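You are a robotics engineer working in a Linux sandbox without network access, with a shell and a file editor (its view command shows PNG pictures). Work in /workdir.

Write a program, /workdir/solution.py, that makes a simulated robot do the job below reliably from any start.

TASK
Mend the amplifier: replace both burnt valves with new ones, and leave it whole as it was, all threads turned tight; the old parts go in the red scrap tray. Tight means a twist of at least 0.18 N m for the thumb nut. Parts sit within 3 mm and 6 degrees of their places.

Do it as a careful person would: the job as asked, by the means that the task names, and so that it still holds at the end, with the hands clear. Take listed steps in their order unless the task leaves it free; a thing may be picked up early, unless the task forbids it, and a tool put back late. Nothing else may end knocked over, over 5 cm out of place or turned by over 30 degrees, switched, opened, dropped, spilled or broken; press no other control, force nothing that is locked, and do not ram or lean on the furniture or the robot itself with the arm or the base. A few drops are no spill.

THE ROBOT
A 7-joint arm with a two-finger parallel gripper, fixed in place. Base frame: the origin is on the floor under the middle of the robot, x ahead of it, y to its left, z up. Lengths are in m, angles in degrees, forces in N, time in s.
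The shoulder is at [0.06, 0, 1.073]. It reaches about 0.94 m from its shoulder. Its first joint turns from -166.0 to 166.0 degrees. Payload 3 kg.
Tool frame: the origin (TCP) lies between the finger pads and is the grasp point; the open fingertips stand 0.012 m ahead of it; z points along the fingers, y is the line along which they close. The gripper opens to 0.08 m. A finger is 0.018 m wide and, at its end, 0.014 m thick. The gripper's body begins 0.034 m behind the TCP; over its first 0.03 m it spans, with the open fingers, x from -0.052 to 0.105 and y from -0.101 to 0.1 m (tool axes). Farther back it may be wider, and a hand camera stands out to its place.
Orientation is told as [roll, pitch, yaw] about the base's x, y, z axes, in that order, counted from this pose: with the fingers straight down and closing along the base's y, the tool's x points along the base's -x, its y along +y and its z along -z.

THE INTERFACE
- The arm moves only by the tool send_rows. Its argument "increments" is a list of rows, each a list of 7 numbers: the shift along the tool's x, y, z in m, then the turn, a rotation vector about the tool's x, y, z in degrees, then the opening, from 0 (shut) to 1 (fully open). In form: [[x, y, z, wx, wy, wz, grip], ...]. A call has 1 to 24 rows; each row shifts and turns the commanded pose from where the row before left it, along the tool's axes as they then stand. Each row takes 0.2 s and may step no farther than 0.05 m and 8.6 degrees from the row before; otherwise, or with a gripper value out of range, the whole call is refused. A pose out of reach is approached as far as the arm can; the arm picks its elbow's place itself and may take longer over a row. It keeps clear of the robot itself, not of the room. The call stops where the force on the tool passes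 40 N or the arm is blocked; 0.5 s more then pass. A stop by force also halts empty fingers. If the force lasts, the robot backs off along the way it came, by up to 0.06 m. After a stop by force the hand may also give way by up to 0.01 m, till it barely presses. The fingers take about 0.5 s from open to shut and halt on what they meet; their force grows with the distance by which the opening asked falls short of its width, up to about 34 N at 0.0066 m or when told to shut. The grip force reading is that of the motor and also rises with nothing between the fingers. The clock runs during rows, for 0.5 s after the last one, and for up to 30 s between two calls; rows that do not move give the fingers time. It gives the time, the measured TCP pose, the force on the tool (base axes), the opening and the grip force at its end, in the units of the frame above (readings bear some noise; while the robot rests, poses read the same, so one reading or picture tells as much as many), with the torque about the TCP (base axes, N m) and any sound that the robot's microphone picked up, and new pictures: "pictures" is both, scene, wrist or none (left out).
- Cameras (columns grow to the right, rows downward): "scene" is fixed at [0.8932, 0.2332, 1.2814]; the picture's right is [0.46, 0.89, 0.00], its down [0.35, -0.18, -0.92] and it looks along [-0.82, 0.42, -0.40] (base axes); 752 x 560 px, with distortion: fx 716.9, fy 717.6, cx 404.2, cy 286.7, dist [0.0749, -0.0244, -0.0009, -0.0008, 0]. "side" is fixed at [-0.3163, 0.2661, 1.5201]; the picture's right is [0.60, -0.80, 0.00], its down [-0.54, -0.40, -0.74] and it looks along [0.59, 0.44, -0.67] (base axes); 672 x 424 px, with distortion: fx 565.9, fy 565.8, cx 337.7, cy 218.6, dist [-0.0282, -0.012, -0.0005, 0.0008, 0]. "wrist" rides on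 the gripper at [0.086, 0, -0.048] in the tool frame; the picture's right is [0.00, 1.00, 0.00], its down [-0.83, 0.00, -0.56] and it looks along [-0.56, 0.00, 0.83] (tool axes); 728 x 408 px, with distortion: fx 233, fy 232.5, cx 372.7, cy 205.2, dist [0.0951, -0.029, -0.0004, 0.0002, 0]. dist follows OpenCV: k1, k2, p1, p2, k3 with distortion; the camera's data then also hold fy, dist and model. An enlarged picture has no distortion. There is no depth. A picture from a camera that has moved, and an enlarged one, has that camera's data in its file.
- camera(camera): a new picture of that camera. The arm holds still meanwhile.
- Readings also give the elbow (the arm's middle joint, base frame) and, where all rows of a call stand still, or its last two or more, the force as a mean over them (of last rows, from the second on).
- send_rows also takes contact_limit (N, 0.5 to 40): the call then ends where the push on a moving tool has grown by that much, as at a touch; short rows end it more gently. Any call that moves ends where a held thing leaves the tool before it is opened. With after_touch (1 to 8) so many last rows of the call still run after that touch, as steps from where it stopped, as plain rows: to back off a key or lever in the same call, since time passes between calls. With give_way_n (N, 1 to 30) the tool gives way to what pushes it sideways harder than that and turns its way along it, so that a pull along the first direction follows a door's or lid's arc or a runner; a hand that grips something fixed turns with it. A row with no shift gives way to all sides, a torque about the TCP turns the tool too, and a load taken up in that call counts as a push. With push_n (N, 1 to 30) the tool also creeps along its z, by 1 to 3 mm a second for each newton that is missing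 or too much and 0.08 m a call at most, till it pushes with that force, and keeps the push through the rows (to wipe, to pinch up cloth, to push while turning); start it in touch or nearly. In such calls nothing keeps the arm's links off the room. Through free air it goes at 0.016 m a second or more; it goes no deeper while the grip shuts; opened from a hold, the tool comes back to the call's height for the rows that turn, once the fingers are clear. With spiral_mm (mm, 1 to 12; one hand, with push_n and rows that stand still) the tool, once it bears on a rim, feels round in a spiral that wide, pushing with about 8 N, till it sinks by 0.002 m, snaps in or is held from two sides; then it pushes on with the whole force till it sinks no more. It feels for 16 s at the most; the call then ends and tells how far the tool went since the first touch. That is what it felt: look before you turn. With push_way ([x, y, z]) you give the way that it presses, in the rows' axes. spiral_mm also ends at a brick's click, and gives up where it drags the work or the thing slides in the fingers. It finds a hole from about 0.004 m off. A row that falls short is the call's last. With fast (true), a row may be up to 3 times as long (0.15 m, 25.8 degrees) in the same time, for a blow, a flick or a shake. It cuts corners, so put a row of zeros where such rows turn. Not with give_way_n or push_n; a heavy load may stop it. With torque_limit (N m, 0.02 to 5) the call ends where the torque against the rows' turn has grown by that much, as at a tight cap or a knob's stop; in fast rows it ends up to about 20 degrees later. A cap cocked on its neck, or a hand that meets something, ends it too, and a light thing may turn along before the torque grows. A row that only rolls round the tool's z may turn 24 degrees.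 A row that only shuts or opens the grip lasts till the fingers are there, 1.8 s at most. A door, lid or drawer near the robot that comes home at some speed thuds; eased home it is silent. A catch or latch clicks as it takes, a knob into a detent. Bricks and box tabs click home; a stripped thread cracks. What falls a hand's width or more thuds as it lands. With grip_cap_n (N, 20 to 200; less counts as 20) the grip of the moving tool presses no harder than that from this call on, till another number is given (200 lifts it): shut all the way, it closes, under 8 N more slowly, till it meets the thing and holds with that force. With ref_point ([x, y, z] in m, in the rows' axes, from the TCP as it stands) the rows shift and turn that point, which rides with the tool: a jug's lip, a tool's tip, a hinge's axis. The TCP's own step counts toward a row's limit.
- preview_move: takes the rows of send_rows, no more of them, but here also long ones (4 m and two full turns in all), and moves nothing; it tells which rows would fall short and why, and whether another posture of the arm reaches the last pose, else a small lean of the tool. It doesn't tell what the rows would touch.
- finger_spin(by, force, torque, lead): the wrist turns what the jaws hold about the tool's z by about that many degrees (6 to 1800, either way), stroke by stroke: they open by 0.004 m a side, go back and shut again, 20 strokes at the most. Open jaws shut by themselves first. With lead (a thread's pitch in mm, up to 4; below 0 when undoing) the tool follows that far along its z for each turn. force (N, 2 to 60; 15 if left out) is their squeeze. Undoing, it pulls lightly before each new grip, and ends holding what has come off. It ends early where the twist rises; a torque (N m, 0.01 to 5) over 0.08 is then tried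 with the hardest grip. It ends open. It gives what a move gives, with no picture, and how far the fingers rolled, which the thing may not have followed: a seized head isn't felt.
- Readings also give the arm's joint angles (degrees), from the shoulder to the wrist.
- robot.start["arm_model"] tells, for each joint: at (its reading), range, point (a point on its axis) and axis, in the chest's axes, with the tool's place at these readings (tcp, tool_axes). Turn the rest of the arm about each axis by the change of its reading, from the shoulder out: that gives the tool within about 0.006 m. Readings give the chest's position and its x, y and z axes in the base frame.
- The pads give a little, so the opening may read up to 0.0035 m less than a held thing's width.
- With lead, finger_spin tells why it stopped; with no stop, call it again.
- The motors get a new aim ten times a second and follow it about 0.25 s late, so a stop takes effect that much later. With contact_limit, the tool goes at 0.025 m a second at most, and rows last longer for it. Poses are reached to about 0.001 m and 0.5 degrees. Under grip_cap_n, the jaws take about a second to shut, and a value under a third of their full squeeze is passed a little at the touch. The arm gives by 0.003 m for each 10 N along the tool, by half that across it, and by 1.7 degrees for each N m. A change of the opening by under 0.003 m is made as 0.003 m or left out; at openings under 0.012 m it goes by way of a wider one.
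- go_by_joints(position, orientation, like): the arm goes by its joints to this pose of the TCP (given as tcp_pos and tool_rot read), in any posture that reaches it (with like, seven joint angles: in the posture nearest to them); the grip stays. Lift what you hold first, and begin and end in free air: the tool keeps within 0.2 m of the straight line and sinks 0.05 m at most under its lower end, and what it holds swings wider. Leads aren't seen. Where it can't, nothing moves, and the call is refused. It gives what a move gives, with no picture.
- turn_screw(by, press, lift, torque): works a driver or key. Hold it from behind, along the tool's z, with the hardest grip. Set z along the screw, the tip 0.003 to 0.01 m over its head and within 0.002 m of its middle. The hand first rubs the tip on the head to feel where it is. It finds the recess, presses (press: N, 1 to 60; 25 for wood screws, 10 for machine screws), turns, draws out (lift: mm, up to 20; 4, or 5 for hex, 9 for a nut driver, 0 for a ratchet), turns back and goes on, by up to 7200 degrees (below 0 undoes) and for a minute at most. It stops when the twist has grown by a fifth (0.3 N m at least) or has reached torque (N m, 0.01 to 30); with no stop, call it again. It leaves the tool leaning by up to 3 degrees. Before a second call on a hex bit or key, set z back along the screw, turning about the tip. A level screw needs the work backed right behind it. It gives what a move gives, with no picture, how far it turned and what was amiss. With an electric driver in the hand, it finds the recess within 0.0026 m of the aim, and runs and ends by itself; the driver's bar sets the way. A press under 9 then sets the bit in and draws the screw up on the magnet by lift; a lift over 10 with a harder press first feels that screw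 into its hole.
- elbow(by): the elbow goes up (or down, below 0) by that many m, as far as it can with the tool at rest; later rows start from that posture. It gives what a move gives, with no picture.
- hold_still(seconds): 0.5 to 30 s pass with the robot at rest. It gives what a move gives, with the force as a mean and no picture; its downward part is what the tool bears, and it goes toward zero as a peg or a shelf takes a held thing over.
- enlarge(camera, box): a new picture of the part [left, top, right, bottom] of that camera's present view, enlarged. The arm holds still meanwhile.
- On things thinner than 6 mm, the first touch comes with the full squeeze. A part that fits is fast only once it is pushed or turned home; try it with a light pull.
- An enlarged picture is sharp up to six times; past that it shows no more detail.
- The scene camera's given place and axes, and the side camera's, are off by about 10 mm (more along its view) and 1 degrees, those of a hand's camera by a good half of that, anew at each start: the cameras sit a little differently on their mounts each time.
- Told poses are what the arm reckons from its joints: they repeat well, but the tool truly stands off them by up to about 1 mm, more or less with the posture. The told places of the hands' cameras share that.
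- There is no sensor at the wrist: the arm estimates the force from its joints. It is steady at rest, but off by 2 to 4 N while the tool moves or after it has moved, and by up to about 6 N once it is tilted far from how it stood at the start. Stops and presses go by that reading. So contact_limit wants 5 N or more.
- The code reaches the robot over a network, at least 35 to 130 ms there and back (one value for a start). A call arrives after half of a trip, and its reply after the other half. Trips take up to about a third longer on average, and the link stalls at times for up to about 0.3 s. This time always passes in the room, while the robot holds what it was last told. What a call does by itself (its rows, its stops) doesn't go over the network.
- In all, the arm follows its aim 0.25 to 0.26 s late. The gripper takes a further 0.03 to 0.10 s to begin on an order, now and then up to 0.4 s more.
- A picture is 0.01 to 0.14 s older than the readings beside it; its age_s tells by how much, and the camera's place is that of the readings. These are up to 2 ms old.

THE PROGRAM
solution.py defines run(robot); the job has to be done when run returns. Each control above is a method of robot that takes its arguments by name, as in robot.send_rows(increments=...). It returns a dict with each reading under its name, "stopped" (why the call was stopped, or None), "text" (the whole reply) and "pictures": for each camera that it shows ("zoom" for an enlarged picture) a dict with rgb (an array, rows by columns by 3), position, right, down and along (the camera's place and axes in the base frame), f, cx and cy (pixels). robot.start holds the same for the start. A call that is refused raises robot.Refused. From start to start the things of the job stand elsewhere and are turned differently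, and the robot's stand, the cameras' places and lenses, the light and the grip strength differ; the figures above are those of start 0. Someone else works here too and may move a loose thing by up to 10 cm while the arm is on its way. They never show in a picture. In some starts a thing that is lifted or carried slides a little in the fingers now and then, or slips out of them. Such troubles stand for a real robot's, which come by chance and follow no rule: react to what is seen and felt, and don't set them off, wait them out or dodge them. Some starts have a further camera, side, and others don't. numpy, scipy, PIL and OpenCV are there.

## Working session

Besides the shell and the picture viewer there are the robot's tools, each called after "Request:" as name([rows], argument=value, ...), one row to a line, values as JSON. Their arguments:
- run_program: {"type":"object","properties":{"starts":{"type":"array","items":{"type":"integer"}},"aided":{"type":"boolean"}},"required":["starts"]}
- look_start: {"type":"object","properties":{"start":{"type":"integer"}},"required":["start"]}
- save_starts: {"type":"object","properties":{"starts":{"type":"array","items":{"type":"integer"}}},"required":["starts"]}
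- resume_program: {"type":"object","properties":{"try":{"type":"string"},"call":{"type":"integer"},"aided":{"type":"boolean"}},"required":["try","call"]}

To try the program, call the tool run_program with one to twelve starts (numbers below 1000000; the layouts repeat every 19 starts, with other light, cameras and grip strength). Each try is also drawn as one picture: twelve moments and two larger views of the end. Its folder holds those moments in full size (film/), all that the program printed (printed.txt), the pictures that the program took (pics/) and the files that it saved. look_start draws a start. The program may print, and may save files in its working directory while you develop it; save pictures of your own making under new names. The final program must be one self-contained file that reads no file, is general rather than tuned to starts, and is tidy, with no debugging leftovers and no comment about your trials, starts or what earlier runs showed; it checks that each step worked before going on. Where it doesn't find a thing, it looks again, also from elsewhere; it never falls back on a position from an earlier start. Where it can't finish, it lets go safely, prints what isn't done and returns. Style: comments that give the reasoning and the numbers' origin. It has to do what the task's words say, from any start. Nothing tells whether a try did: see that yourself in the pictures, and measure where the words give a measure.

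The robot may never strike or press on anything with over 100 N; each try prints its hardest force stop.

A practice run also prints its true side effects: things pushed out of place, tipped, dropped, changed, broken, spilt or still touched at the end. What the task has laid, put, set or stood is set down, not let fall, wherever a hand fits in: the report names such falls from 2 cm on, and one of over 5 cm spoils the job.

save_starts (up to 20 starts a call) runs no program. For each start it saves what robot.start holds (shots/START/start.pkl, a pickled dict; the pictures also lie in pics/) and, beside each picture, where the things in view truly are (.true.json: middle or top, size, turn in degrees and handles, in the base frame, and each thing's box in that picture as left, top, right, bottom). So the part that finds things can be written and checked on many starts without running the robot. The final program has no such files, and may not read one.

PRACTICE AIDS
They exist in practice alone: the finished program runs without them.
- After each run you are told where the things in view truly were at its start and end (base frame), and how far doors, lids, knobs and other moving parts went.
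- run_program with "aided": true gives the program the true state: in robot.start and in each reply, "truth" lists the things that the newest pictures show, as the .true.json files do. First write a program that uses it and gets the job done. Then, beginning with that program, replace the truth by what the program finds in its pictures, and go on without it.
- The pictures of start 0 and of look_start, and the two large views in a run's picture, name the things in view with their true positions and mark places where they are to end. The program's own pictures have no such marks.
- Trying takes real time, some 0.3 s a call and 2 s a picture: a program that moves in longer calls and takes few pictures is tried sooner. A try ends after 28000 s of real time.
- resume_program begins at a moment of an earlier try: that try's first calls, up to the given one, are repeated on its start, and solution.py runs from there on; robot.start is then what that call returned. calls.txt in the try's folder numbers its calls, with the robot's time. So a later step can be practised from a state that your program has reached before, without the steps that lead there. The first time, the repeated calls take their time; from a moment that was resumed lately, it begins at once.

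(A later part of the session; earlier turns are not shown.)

```bash
cd /workdir/dev; ls; wc -l p*.py; cat build.sh
```

```text
base0.py
build.sh
dbg.py
dr
drop.py
drop2.py
e1.py
e10.py
e11.py
e2.py
e3.py
e4.py
e5.py
e6.py
e7.py
e8.py
e9.py
ed.py
layouts.pkl
lg
lib.py
logpics.py
main.py
mis
mk
mk19.py
mock.py
moved.py
offline.py
p10_geom.py
p15_shapes.py
p20_arm.py
p25_hand.py
p30_vision.py
p40_things.py
p50_motion.py
p60_plan.py
p70_find.py
p80_handle.py
p85_job.py
pv
slips.py
t1.py
t10.py
t11.py
t12.py
t13.py
t14.py
t15.py
t16.py
t17.py
t18.py
t19.py
t2.py
t20.py
t21.py
t22.py
t23.py
t24.py
t25.py
t26.py
t27.py
t3.py
t30.py
t31.py
t32.py
t33.py
t4.py
t40.py
t41.py
t42.py
t43.py
t44.py
t5.py
t50.py
t51.py
t52.py
t53.py
t54.py
t55.py
t6.py
t7.py
t8.py
t9.py
tape.py
tq.py
util.py
v1
v2
    95 p10_geom.py
    76 p15_shapes.py
   130 p20_arm.py
    42 p25_hand.py
   262 p30_vision.py
   371 p40_things.py
   265 p50_motion.py
   164 p60_plan.py
   359 p70_find.py
   142 p80_handle.py
   444 p85_job.py
  2350 total
#!/bin/bash
# build.sh MAIN [run call]: development build
cd /workdir/dev
cat p[0-8][0-9]_*.py $1 tape.py > ../solution.py
if [ -n "$2" ]; then echo "RESUME=('$(basename $(ls -d ../runs/$2*))',$3)" >> ../solution.py; fi
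python3 -m py_compile ../solution.py && wc -l ../solution.py
```

```bash
cd /workdir/dev; cat p10_geom.py p15_shapes.py p20_arm.py
```

```text
import contextlib
import copy
import functools
from collections import namedtuple

import cv2
import numpy as np
from scipy import ndimage, optimize, spatial
from scipy.spatial.transform import Rotation

UP = np.array([0.0, 0.0, 1.0])
FINGERS_DOWN = np.diag([-1.0, 1.0, -1.0])      # the tool's axes at roll = pitch = yaw = 0


class GiveUp(Exception):
    """A step failed for good; the message says what was wrong."""


class NoRoom(Exception):
    """A step can't be done as things stand; another one may have to come first."""


class Mishap(Exception):
    """A step failed in a way that a fresh look at the named thing and another try may mend."""

    def __init__(self, name, message):
        super().__init__(f"{name}: {message}")
        self.name = name


# ---------------------------------------------------------------------------------------------
# Geometry. Lengths are in m, angles in degrees. A pose is a pair (position, rotation matrix).
# ---------------------------------------------------------------------------------------------

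def unit(v):
    v = np.asarray(v, float)
    return v / np.maximum(np.linalg.norm(v, axis=-1, keepdims=True), 1e-12)


def turn(axis, angle):
    return Rotation.from_rotvec(np.multiply.outer(angle, unit(axis)), degrees=True).as_matrix()


def rot_x(angle):
    return turn([1, 0, 0], angle)


def rot_y(angle):
    return turn([0, 1, 0], angle)


def rot_z(angle):
    return turn(UP, angle)


def rotvec(R):
    return Rotation.from_matrix(R).as_rotvec(degrees=True)


def from_rotvec(w):
    return Rotation.from_rotvec(w, degrees=True).as_matrix()


def wrap(angle, centre=0.0):
    return (angle - centre + 180.0) % 360.0 - 180.0 + centre


def heading(v):
    return np.degrees(np.arctan2(v[..., 1], v[..., 0]))


def direction(yaw, pitch=0.0):
    yaw, pitch = np.radians(yaw), np.radians(pitch)
    return np.array([np.cos(yaw) * np.cos(pitch), np.sin(yaw) * np.cos(pitch), np.sin(pitch)])


def angle_between(a, b):
    return np.degrees(np.arccos(np.clip(np.sum(unit(a) * unit(b), -1), -1, 1)))


def swing(a, b):
    """The smallest rotation that takes the direction a to b."""
    return turn(np.cross(a, b), angle_between(a, b))


def down(yaw):
    """The tool pointing straight down; its camera sits on the side opposite to the yaw."""
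    return rot_z(yaw) @ FINGERS_DOWN


def lean_and_twist(R):
    """Split a tool rotation into a lean from straight down (rotation vector) and a yaw."""
    lean = unit(np.cross(-UP, R[..., 2])) * angle_between(-UP, R[..., 2])[..., None]
    return lean, heading(-(from_rotvec(-lean) @ R)[..., 0])


def place(pose, points):
    """Points given in a pose's own frame, in the frame that the pose is given in."""
    return pose[0] + np.asarray(points, float) @ pose[1].T


def local(pose, points):
    return (np.asarray(points, float) - pose[0]) @ pose[1]


def chain(a, b):
    return place(a, b[0]), a[1] @ b[1]


def inverse(pose):
    return -pose[0] @ pose[1], pose[1].T


def ring(radius, z, x=0.0, y=0.0, count=48):
    a = np.linspace(0, 2 * np.pi, count, endpoint=False)
    return np.stack([x + radius * np.cos(a), y + radius * np.sin(a), np.full(count, z)], 1)


def rounded_rectangle(half_x, half_y, radius, z):
    corner = ring(radius, z, count=24)
    return np.vstack([np.roll(corner, -6 * k, 0)[:7] + [sx * (half_x - radius), sy * (half_y - radius), 0]
                      for k, (sx, sy) in enumerate([(1, 1), (-1, 1), (-1, -1), (1, -1)])])


def subdivide(loop, spacing):
    """Evenly spaced points round a closed loop."""
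    closed = np.vstack([loop, loop[:1]])
    along = np.concatenate([[0], np.cumsum(np.linalg.norm(np.diff(closed, axis=0), axis=1))])
    at = np.linspace(0, along[-1], max(8, int(along[-1] / spacing)), endpoint=False)
    return np.stack([np.interp(at, along, closed[:, k]) for k in range(3)], 1)


def silhouette(points, eye):
    """The loop that bounds a convex body, given by points of its surface, as seen from eye."""
    seen = (points - eye) @ swing(UP, points.mean(0) - eye)
    flat = (seen[:, :2] / seen[:, 2:]).astype(np.float32)
    return points[cv2.convexHull(1000 * flat, returnPoints=False)[:, 0]]


# Solids are functions that give the signed distance of points (base frame) from them.

def overshoot(excess):
    return np.linalg.norm(np.maximum(excess, 0), axis=-1) + np.minimum(excess.max(-1), 0)


def box(pose, low, high):
    middle, half = np.add(high, low) / 2, np.subtract(high, low) / 2
    return lambda points: overshoot(np.abs(local(pose, points) - middle) - half)


def cylinder(pose, radius, low, high, x=0.0, y=0.0):
    def distance(points):
        p = local(pose, points) - [x, y, (low + high) / 2]
        return overshoot(np.stack([np.hypot(p[..., 0], p[..., 1]) - radius,
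                                   np.abs(p[..., 2]) - (high - low) / 2], -1))
    return distance


def capsule(pose, radius, low, high):
    def distance(points):
        p = local(pose, points)
        return np.linalg.norm(p - np.clip(p, [0, 0, low], [0, 0, high]), axis=-1) - radius
    return distance


def nearest(solids, points):
    distance = np.full(np.shape(points)[:-1], np.inf)
    for solid in solids:
        distance = np.minimum(distance, solid(points))
    return distance


# ---------------------------------------------------------------------------------------------
# The arm: kinematics from the robot's own model, and straight moves made of rows.
# ---------------------------------------------------------------------------------------------

class Kinematics:
    def __init__(self, start):
        model = start["arm_model"]
        chest, axes = np.array(start["chest position"]), np.array(start["chest axes"]).T
        self.at = np.array(model["at"], float)
        self.low, self.high = np.array(model["range"], float).T
        self.points = chest + np.array(model["point"]) @ axes.T
        self.axes = unit(np.array(model["axis"]) @ axes.T)
        self.tcp = chest + axes @ model["tcp"]
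        self.tool = Rotation.from_matrix(axes @ np.array(model["tool_axes"]).T).as_matrix()
        self.shoulder = self.points[0]

    def forward(self, q):
        """Tool poses, and each joint's point and axis, for many sets of joint angles."""
        R, t = np.tile(np.eye(3), (len(q), 1, 1)), np.zeros((len(q), 3))
        points, axes = [], []
        for j in range(7):
            points.append(R @ self.points[j] + t)
            axes.append(R @ self.axes[j])
            R = R @ turn(self.axes[j], q[:, j] - self.at[j])
            t = points[-1] - R @ self.points[j]
        return R @ self.tcp + t, R @ self.tool, np.stack(points, 1), np.stack(axes, 1)

    def azimuth(self, p):
        return heading(p - self.shoulder)

    def easiest_twist(self, p):
        """The tool's yaw at which joint 7 is in the middle of its range."""
        return self.azimuth(p) - (self.low[6] + self.high[6]) / 2

    def solve(self, p, R, twist=None):
        """Elbow-up joint angles for many poses, and which poses are reached with some reserve.

        Joint 7 undoes the yaw against the reach; twist, a yaw that is not wrapped, tells its winding.
        """
        p, R = np.reshape(p, (-1, 3)), np.reshape(R, (-1, 3, 3))
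        wrist = p - 0.2 * R[..., 2]
        twist = wrap(lean_and_twist(R)[1], self.easiest_twist(wrist)) if twist is None else twist
        rest = np.tile([0.0, 25.0, 0.0, 100.0, 0.0, 55.0, 0.0], (len(p), 1))
        rest[:, 0], rest[:, 6] = self.azimuth(wrist), self.azimuth(wrist) - twist
        low, high = self.low + 8.0, self.high - 8.0
        low[3] = ELBOW_STRAIGHTEST
        q = np.clip(rest, low, high)
        for step in range(40):
            tcp, tool, points, axes = self.forward(q)
            error = np.hstack([p - tcp, 0.2 * np.radians(rotvec(R @ tool.transpose(0, 2, 1)))])
            J = np.concatenate([np.cross(axes, tcp[:, None] - points), 0.2 * axes], 2)
            JT = J.transpose(0, 2, 1)
            inverse = J @ np.linalg.inv(JT @ J + 1e-4 * np.eye(6))
            # Early on, the spare freedom is used to keep the elbow up (joint 3 near zero).
            wish = np.radians(rest - q) * [0, 0, 0.3 * (step < 20), 0, 0, 0, 0]
            move = wish + np.einsum("nij,nj->ni", inverse,
                                    error - np.einsum("nij,nj->ni", JT, wish))
            move *= np.minimum(1.0, 0.35 / np.abs(move).max(1, keepdims=True).clip(1e-9))
            q = np.clip(q + np.degrees(move), low, high)
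        return q, np.linalg.norm(error, axis=1) < 0.001


ELBOW_STRAIGHTEST = 38.0    # the arm is stretched out at 27 degrees; this leaves it about 3 mm
FULL_OPENING = 0.08


class Arm:
    def __init__(self, robot):
        self.robot = robot
        self.kin = Kinematics(robot.start)
        self.asked_opening = robot.start["opening"]
        self.note(robot.start)

    def note(self, reply):
        self.reply = reply
        self.p = np.array(reply["tcp_pos"], float)
        self.R = Rotation.from_euler("xyz", reply["tool_rot"], degrees=True).as_matrix() @ FINGERS_DOWN
        self.q = np.array(reply["joint angles"], float)
        self.force = np.array(reply["wrist_force"], float)
        self.opening = reply["opening"]
        return reply

    def send(self, steps, **options):
        """Send rows of six numbers, with the present grip. Returns why they stopped, if they did."""
        rows = [[*map(float, step), float(np.clip(self.asked_opening / FULL_OPENING, 0, 1))] for step in steps]
        for first in range(0, len(rows), 24):
            reply = self.note(self.robot.send_rows(increments=rows[first:first + 24], **options))
            if reply["stopped"]:
                return reply["stopped"]
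            if "out of reach" in reply["text"]:
                return "out of reach"
        return None

    def set_opening(self, opening, **options):
        self.asked_opening = opening
        return self.send([np.zeros(6)], **options)

    def station(self, p, R, q):
        """A pose as seven numbers that can be blended: place, lean, and the yaw as joint 7 is wound."""
        lean, twist = lean_and_twist(R)
        return np.array([*p, *lean, wrap(twist, self.kin.azimuth(p) - q[6])])

    def here(self):
        return self.station(self.p, self.R, self.q)

    def path(self, stations, step, angle=7.5):
        """Close poses along straight legs from here on: their places, rotations and yaws."""
        blend = [self.here()]
        for station in stations:
            leg = station - blend[-1]
            count = max(np.linalg.norm(leg[:3]) / step, (np.linalg.norm(leg[3:6]) + abs(leg[6])) / angle)
            blend += list(np.linspace(blend[-1], station, int(np.ceil(count)) + 1)[1:])
        blend = np.array(blend)
        return blend[:, :3], from_rotvec(blend[:, 3:6]) @ down(blend[:, 6]), blend[:, 6]

    def go(self, stations, step, **options):
        p, R, _ = self.path(stations, step)
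        steps = [[*R[k].T @ (p[k + 1] - p[k]), *rotvec(R[k].T @ R[k + 1])] for k in range(len(p) - 1)]
        return self.send(steps, **options)

    def move(self, p, R=None, step=0.035, **options):
        """A short, straight move."""
        return self.go([self.station(p, self.R if R is None else R, self.q)], step, **options)

    def shift(self, by, step=0.002, **options):
        """Shift the commanded pose (base axes). Unlike move, this keeps up a push or a pull."""
        count = int(max(1, np.ceil(np.linalg.norm(by) / step - 1e-6)))
        return self.send([np.concatenate([self.R.T @ by / count, np.zeros(3)])] * count, **options)
```

```bash
cd /workdir/dev; cat p25_hand.py p30_vision.py
```

```text
# ---------------------------------------------------------------------------------------------
# The hand's shape in the tool frame: the data sheet's figures, the rest measured in side views.
# ---------------------------------------------------------------------------------------------

FINGERTIP = 0.012                       # ahead of the TCP
PAD_HALF_WIDTH, PAD_THICKNESS = 0.009, 0.0145
WRIST_CAMERA = np.array([0.086, 0.0, -0.048])


def skin(sections, spacing):
    """Points on a body given by its rectangular sections (z, x low, x high, y low, y high)."""
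    sections = np.array(sections, float)
    levels = np.concatenate([np.linspace(a, b, int(np.ceil(np.abs(b - a)[0] / spacing)) + 1)
                             for a, b in zip(sections, sections[1:])])
    points = []
    for k, (z, x0, x1, y0, y1) in enumerate(levels):
        xs, ys = (np.linspace(a, b, int(np.ceil((b - a) / spacing)) + 1) for a, b in ((x0, x1), (y0, y1)))
        points += [(x, y, z) for x in xs for y in ys if k == 0 or x in (x0, x1) or y in (y0, y1)]
    return np.unique(np.round(points, 5), axis=0)


FINGER = np.vstack([
    skin([(FINGERTIP, -0.009, 0.009, 0, PAD_THICKNESS), (-0.006, -0.009, 0.009, 0, 0.015)], 0.005),
    skin([(-0.006, -0.009, 0.009, 0, 0.015), (-0.024, -0.0105, 0.0105, 0.007, 0.0265),
          (-0.034, -0.0105, 0.0105, 0.012, 0.0265)], 0.011)])
HAND_BODY = np.vstack([
    skin([(-0.034, -0.019, 0.019, -0.101, 0.101), (-0.045, -0.023, 0.023, -0.104, 0.104)], 0.012),
    skin([(-0.045, -0.023, 0.023, -0.104, 0.104), (-0.125, -0.030, 0.030, -0.104, 0.104)], 0.027),
    skin([(-0.045, -0.053, -0.029, -0.018, 0.018), (-0.086, -0.053, -0.029, -0.018, 0.018)], 0.012),
    skin([(-0.047, 0.084, 0.097, -0.016, 0.016), (-0.072, 0.072, 0.114, -0.016, 0.016),     # camera
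          (-0.088, 0.045, 0.100, -0.016, 0.016), (-0.102, 0.02, 0.05, -0.008, 0.008)], 0.012),
    *[ring(0.048, z, count=16) for z in (-0.100, -0.125, -0.150, -0.175)],                  # flange
    *[ring(0.056, z, count=16) for z in (-0.190, -0.215, -0.240, -0.265, -0.290)],          # the last motor
    *[ring(0.028, z, 0.0, y, 8) for z in (-0.120, -0.150) for y in (-0.072, 0.072)]])       # its lugs
LINK_RADIUS = 0.062


def finger_points(opening):
    one = FINGER + [0, opening / 2, 0]
    return np.stack([one, one * [1, -1, 1]])


# ---------------------------------------------------------------------------------------------
# Seeing: colour classes and templates find a thing, its edges in several views then measure it.
# ---------------------------------------------------------------------------------------------

MOUNT_DOUBT = [0.006] * 3 + [0.6] * 3       # the hand camera's error by the data sheet


class View:
    """A picture. mount is the camera's error (shift and turn in its own axes), shared by reference."""

    def __init__(self, picture, mount=None):
        self.picture = picture
        self.rgb = picture["rgb"].astype(np.float32)
        axes = np.stack([picture["right"], picture["down"], picture["along"]], 1)
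        self.told = np.array(picture["position"], float), Rotation.from_matrix(axes).as_matrix()
        self.mount = np.zeros(6) if mount is None else mount
        self.f = np.array([picture["f"], picture.get("fy", picture["f"])])
        self.centre = np.array([picture["cx"], picture["cy"]])
        self.dist = picture.get("dist")
        self.open = np.ones(self.rgb.shape[:2], np.uint8)

    def without(self, bodies, border):
        """The same view, blind where these convex bodies (sets of points) and a border round them are."""
        view = copy.copy(self)
        view.open = self.open.copy()
        for body in bodies:
            hull = cv2.convexHull(self.project(body).astype(np.int32))
            cv2.fillConvexPoly(view.open, hull, 0)
            cv2.polylines(view.open, [hull], True, 0, int(1 + 2 * border * self.scale(body.mean(0))))
        return view

    def pose(self, extra=0.0):
        error = self.mount + extra
        return chain(self.told, (error[:3], from_rotvec(error[3:])))

    def project(self, points, extra=0.0):
        p = local(self.pose(extra), points)
        xy = np.clip(p[..., :2] / np.maximum(p[..., 2:], 1e-3), -4, 4)
        if self.dist is not None:
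            k1, k2, p1, p2, k3 = self.dist
            x, y = xy[..., 0], xy[..., 1]
            r2 = np.minimum(x * x + y * y, 3.3)         # the lens model holds only inside the picture
            xy = xy * (1 + k1 * r2 + k2 * r2 ** 2 + k3 * r2 ** 3)[..., None] + np.stack(
                [2 * p1 * x * y + p2 * (r2 + 2 * x * x), p1 * (r2 + 2 * y * y) + 2 * p2 * x * y], -1)
        return self.centre + self.f * xy

    def scale(self, point):
        """Pixels to the metre at a point's distance."""
        return self.f[0] / max(local(self.pose(), point)[2], 0.03)

    def hit(self, pixel, z):
        """Where a pixel's ray meets the level z."""
        xy = (np.asarray(pixel, float) - self.centre) / self.f
        if self.dist is not None:
            xy = cv2.undistortPoints(xy.reshape(1, 1, 2), np.eye(3), np.array(self.dist))[0, 0]
        eye, axes = self.pose()
        ray = axes @ [*xy, 1.0]
        return eye + ray * (z - eye[2]) / min(ray[2], -1e-3)

    def read(self, pixels, image=None):
        """Colours at a 2-d array of pixels, and whether the scene is in view there."""
        u, v = pixels.astype(np.float32).transpose(2, 0, 1)
        image = self.rgb if image is None else image
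        return (cv2.remap(image, u, v, cv2.INTER_LINEAR, borderMode=cv2.BORDER_REPLICATE),
                cv2.remap(self.open, u, v, cv2.INTER_NEAREST) > 0)

    def read_plane(self, points):
        """Like read, for a grid of points; smoothed to the grid's spacing to take out the grain."""
        pixels = self.project(points)
        spacing = np.median(np.linalg.norm(np.diff(pixels, axis=1), axis=-1))
        return self.read(pixels, cv2.GaussianBlur(self.rgb, (0, 0), max(0.5, 0.4 * spacing)))

    def sees(self, points, solids, margin=-0.0005):
        """Whether the line of sight to each point misses the solids."""
        toward = unit(self.pose()[0] - points)
        steps = np.concatenate([np.arange(0.003, 0.04, 0.003), np.arange(0.04, 0.16, 0.008)])
        return nearest(solids, points[:, None] + steps[:, None] * toward[:, None]).min(1) > margin


def plane(pose, x_range, y_range, z, cell):
    """A level grid of points in a pose's frame; rows run along its y, columns along its x."""
    x, y = np.meshgrid(np.arange(*x_range, cell), np.arange(*y_range, cell))
    return place(pose, np.stack([x, y, np.full_like(x, z)], -1))


def ramp(value, zero, one):
    return np.clip((value - zero) / (one - zero), 0, 1).astype(np.float32)


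class Colours:
    """Soft colour classes. They rest on ratios of the channels, which the light hardly changes.

    Typical (log red/green, log green/blue): grey (0, 0), bench wood (0.21, 0.32), the bar
    (0.35, 0.2), brass (0.19, 0.64), the tray (0.76, 0.07); a camera's cast shifts them by 0.06.
    """

    def __init__(self, rgb, seen=True):
        logs = np.log(rgb + 8.0)
        rg, gb = logs[..., 0] - logs[..., 1], logs[..., 1] - logs[..., 2]
        warmth, hue, self.light = rg + gb, rg - gb, logs.mean(-1)
        woody = seen & (warmth > 0.25) & (warmth < 0.8) & (hue > -0.28) & (hue < 0.0)
        wood_warmth, wood_hue, self.wood_light = (
            np.median(v[woody]) if woody.sum() > 50 else default
            for v, default in ((warmth, 0.53), (hue, -0.11), (self.light, np.median(self.light))))
        self.seen = seen
        hue, warmth = hue - wood_hue, warmth / wood_warmth
        self.red = ramp(hue, 0.35, 0.55) * ramp(gb, 0.4, 0.3) * seen
        self.brown = ramp(hue, 0.08, 0.18) * ramp(hue, 0.6, 0.45) * ramp(warmth, 0.3, 0.5) * ramp(warmth, 2.1, 1.7) * seen
        self.brass = ramp(hue, -0.06, -0.18) * ramp(warmth, 0.45, 0.65) * seen
        self.wood = ramp(warmth, 0.45, 0.7) * ramp(np.abs(hue), 0.26, 0.16) * ramp(warmth, 2.0, 1.7) * seen
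        self.grey = ramp(np.abs(warmth), 0.75, 0.45) * seen
        self.dark = ramp(self.light - self.wood_light, -0.35, -0.8) * seen
        self.pale = self.grey * ramp(self.light - self.wood_light, -0.2, 0.1)


def search(points, cell, radius, score, yaws, count=1, apart=0.02):
    """The best places of a pattern on a grid, as (score, point, yaw against the grid's x).

    score(mean, yaw) rates all places at once; mean(image, shape) averages an image over the part of
    the pattern for which shape(x, y) is true.
    """
    n = int(radius / cell)
    x, y = np.meshgrid(np.arange(-n, n + 1) * cell, np.arange(-n, n + 1) * cell)
    best, best_yaw = np.full(points.shape[:2], -np.inf), np.zeros(points.shape[:2])
    for yaw in yaws:
        c, s = direction(yaw)[:2]

        def mean(image, shape):
            kernel = shape(c * x + s * y, c * y - s * x).astype(np.float32)
            return cv2.filter2D(np.float32(image), -1, kernel / kernel.sum(), borderType=cv2.BORDER_CONSTANT)

        rated = score(mean, yaw)
        best_yaw[rated > best] = yaw
        best = np.maximum(best, rated)
    best[:n], best[-n:], best[:, :n], best[:, -n:] = [-np.inf] * 4      # the pattern juts out there
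    found = []
    for _ in range(count):
        at = np.unravel_index(np.argmax(best), best.shape)
        found.append((best[at], points[at], best_yaw[at]))
        best[np.linalg.norm(points - points[at], axis=-1) < apart] = -np.inf
    return found


def within(x0, x1, y0, y1):
    return lambda x, y: (x >= x0) & (x <= x1) & (y >= y0) & (y <= y1)


def around(r0, r1, x0=0.0):
    return lambda x, y: (np.hypot(x - x0, y) >= r0) & (np.hypot(x - x0, y) <= r1)


# How the inside of an outline differs from its surroundings, in the logarithms of red, green and
# blue (None: in any way). Those whose weights sum to zero are blind to shadows.
DARKER, GREYER = np.array([-0.5, -0.5, -0.5]), np.array([-2.0, 0.0, 2.0])
REDDER, YELLOWER = np.array([1.0, -1.0, 0.0]), np.array([0.5, 0.8, -0.6])


def trace(view, pose, outlines, solids, spacing, extra=0.0):
    """The parts of a thing's outlines that a view shows, one outline at a time.

    Yields points (thing's frame), their pixels, the outward normals there, and the contrast.
    """
    for loop, contrast, *keep in outlines(local(pose, view.pose(extra)[0])):
        points = subdivide(loop, spacing)
        pixels = view.project(place(pose, points), extra)
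        tangent = unit(np.roll(pixels, -1, 0) - np.roll(pixels, 1, 0))
        normal = tangent[:, ::-1] * [1, -1] * np.sign(cv2.contourArea(np.float32(pixels), True))
        use = np.sum(tangent * np.roll(tangent, 1, 0), 1) > 0.9         # corners have no normal
        use &= keep[0](points) if keep else True
        use &= view.read(pixels[None])[1][0] & view.sees(place(pose, points), solids)
        if use.any():
            yield points[use], pixels[use], normal[use], contrast


def hunt(views, outlines, pose, spread, solids):
    """Try many poses round a rough one, ever closer, for the most contrast across the outlines."""
    draws = np.random.default_rng(0).normal(size=(1000, 6))
    for width, shrink in ((0.003, 1.0), (0.002, 0.5), (0.001, 0.25), (0.0005, 0.1)):
        tries = np.vstack([np.zeros(6), draws * spread * shrink])
        p, R = pose[0] + tries[:, :3], from_rotvec(tries[:, 3:]) @ pose[1]
        score = np.zeros(len(tries))
        for view in views:
            size = max(1.0, width * view.scale(pose[0]))
            image = np.log(cv2.GaussianBlur(view.rgb, (0, 0), size / 2) + 20)
            for points, _, normal, contrast in trace(view, pose, outlines, solids, 0.003):
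                pixels = view.project(p[:, None] + points @ R.transpose(0, 2, 1))
                (inside, seen), (outside, also) = (view.read(pixels + k * normal, image) for k in (-size, size))
                step = np.linalg.norm(inside - outside, axis=2) if contrast is None else (inside - outside) @ contrast
                score += np.where(seen & also, np.clip(step, -0.3, 0.8), 0.2).sum(1)
        pose = p[np.argmax(score)], R[np.argmax(score)]
    return pose


def find_edges(view, pose, outlines, reach, solids, extra):
    """Look across a thing's outlines for the picture's edges, up to reach to either side.

    Returns the outlines' points (thing's frame), their normals and edges (pixels), and weights.
    """
    scale = view.scale(pose[0])
    half = max(3.0, reach * scale)
    offsets = np.linspace(-half, half, 2 * int(min(half * 2, 20)) + 1)
    image = np.log(cv2.GaussianBlur(view.rgb, (0, 0), max(0.8, half / 12)) + 20)
    columns = [(np.zeros((0, 3)), np.zeros((0, 2)), np.zeros((0, 2)), np.zeros(0))]
    for points, pixels, normal, contrast in trace(view, pose, outlines, solids, max(0.0012, 4 / scale), extra):
        colours, seen = view.read(pixels[:, None] + offsets[:, None] * normal[:, None], image)
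        inward = -np.gradient(colours, offsets, axis=1)
        strength = np.linalg.norm(inward, axis=2) if contrast is None else inward @ contrast
        peak = np.where((strength[:, 1:-1] >= strength[:, :-2]) & (strength[:, 1:-1] > strength[:, 2:]),
                        (strength * np.exp(-0.7 * (offsets / half) ** 2))[:, 1:-1], 0)
        at = peak.argmax(1) + 1
        a, b, c = (strength[np.arange(len(at)), at + k] for k in (-1, 0, 1))
        fraction = np.clip(0.5 * (a - c) / np.minimum(a - 2 * b + c, -1e-6), -1, 1)
        edge = pixels + (offsets[at] + fraction * (offsets[1] - offsets[0]))[:, None] * normal
        # An edge counts fully from a step of about a fifth of the local brightness on.
        weight = ramp(peak.max(1) * max(1.2, half / 12) * 2.5, 0.03, 0.2)
        columns.append([column[seen.all(1)] for column in (points, normal, edge, weight)])
    return [np.concatenate(column) for column in zip(*columns)]


def fit(views, outlines, pose, spread, reaches, solids=(), calibrate=False):
    """Move a thing's pose till its outlines lie on the edges in all views.

    spread says how far the pose may be off (shift along and turn about the base's axes). Each
    view may shift by 0.3 mm and 0.05 degrees of its own, for the arm's posture errors; with
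    calibrate, the hand camera's mount error is solved too.
    Returns the pose and the share of the outlines that found their edge.
    """
    mount = MOUNT_DOUBT if calibrate else [1e-7] * 6
    own = [slice(12 + 6 * k, 18 + 6 * k) for k in range(len(views))]
    x, first, share = np.zeros(own[-1].stop), pose, 0.0
    for reach in reaches:
        # While the mount is still unknown, each view has to find its edges by itself.
        slack = reach if calibrate and reach > 0.002 else 0.0003
        sigma = np.concatenate([spread, mount] + [[slack] * 3 + [0.05] * 3] * len(views))
        edges = [find_edges(view, pose, outlines, reach, solids, x[6:12] + x[part])
                 for view, part in zip(views, own)]
        for tolerance in np.geomspace(reach, reach / 5, 5):
            normal_matrix, gradient = np.eye(len(x)), x / sigma
            good, total = 0.0, 0
            for view, part, (points, normal, edge, weight) in zip(views, own, edges):
                camera, world = view.pose(x[6:12] + x[part]), place(pose, points)
                seen = local(camera, world)
                miss = np.sum((view.project(world, x[6:12] + x[part]) - edge) * normal, 1) * seen[:, 2] / view.f[0]
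                slope = np.column_stack([normal, -np.sum(normal * seen[:, :2], 1) / seen[:, 2]])
                pull = slope @ camera[1].T
                J = np.zeros((len(points), len(x)))
                J[:, :6] = np.hstack([pull, np.radians(np.cross(world - pose[0], pull))])
                J[:, 6:12] = J[:, part] = np.hstack([-slope, np.radians(np.cross(slope, seen))])
                J *= sigma
                # Neighbouring points share their errors, so each counts as a loose measurement.
                w = weight / (1 + (miss / tolerance) ** 2) ** 2 / max(0.0005, 2 * tolerance) ** 2
                normal_matrix += J.T @ (w[:, None] * J)
                gradient += J.T @ (w * miss)
                good += np.sum(np.sqrt(weight) * (np.abs(miss) < np.maximum(0.0005, seen[:, 2] / view.f[0])))
                total += len(points)
            x -= sigma * np.linalg.solve(normal_matrix, gradient)
            pose, share = (first[0] + x[:3], from_rotvec(x[3:6]) @ first[1]), good / max(total, 30)
    if calibrate:
        views[0].mount += x[6:12]
    return pose, share
```

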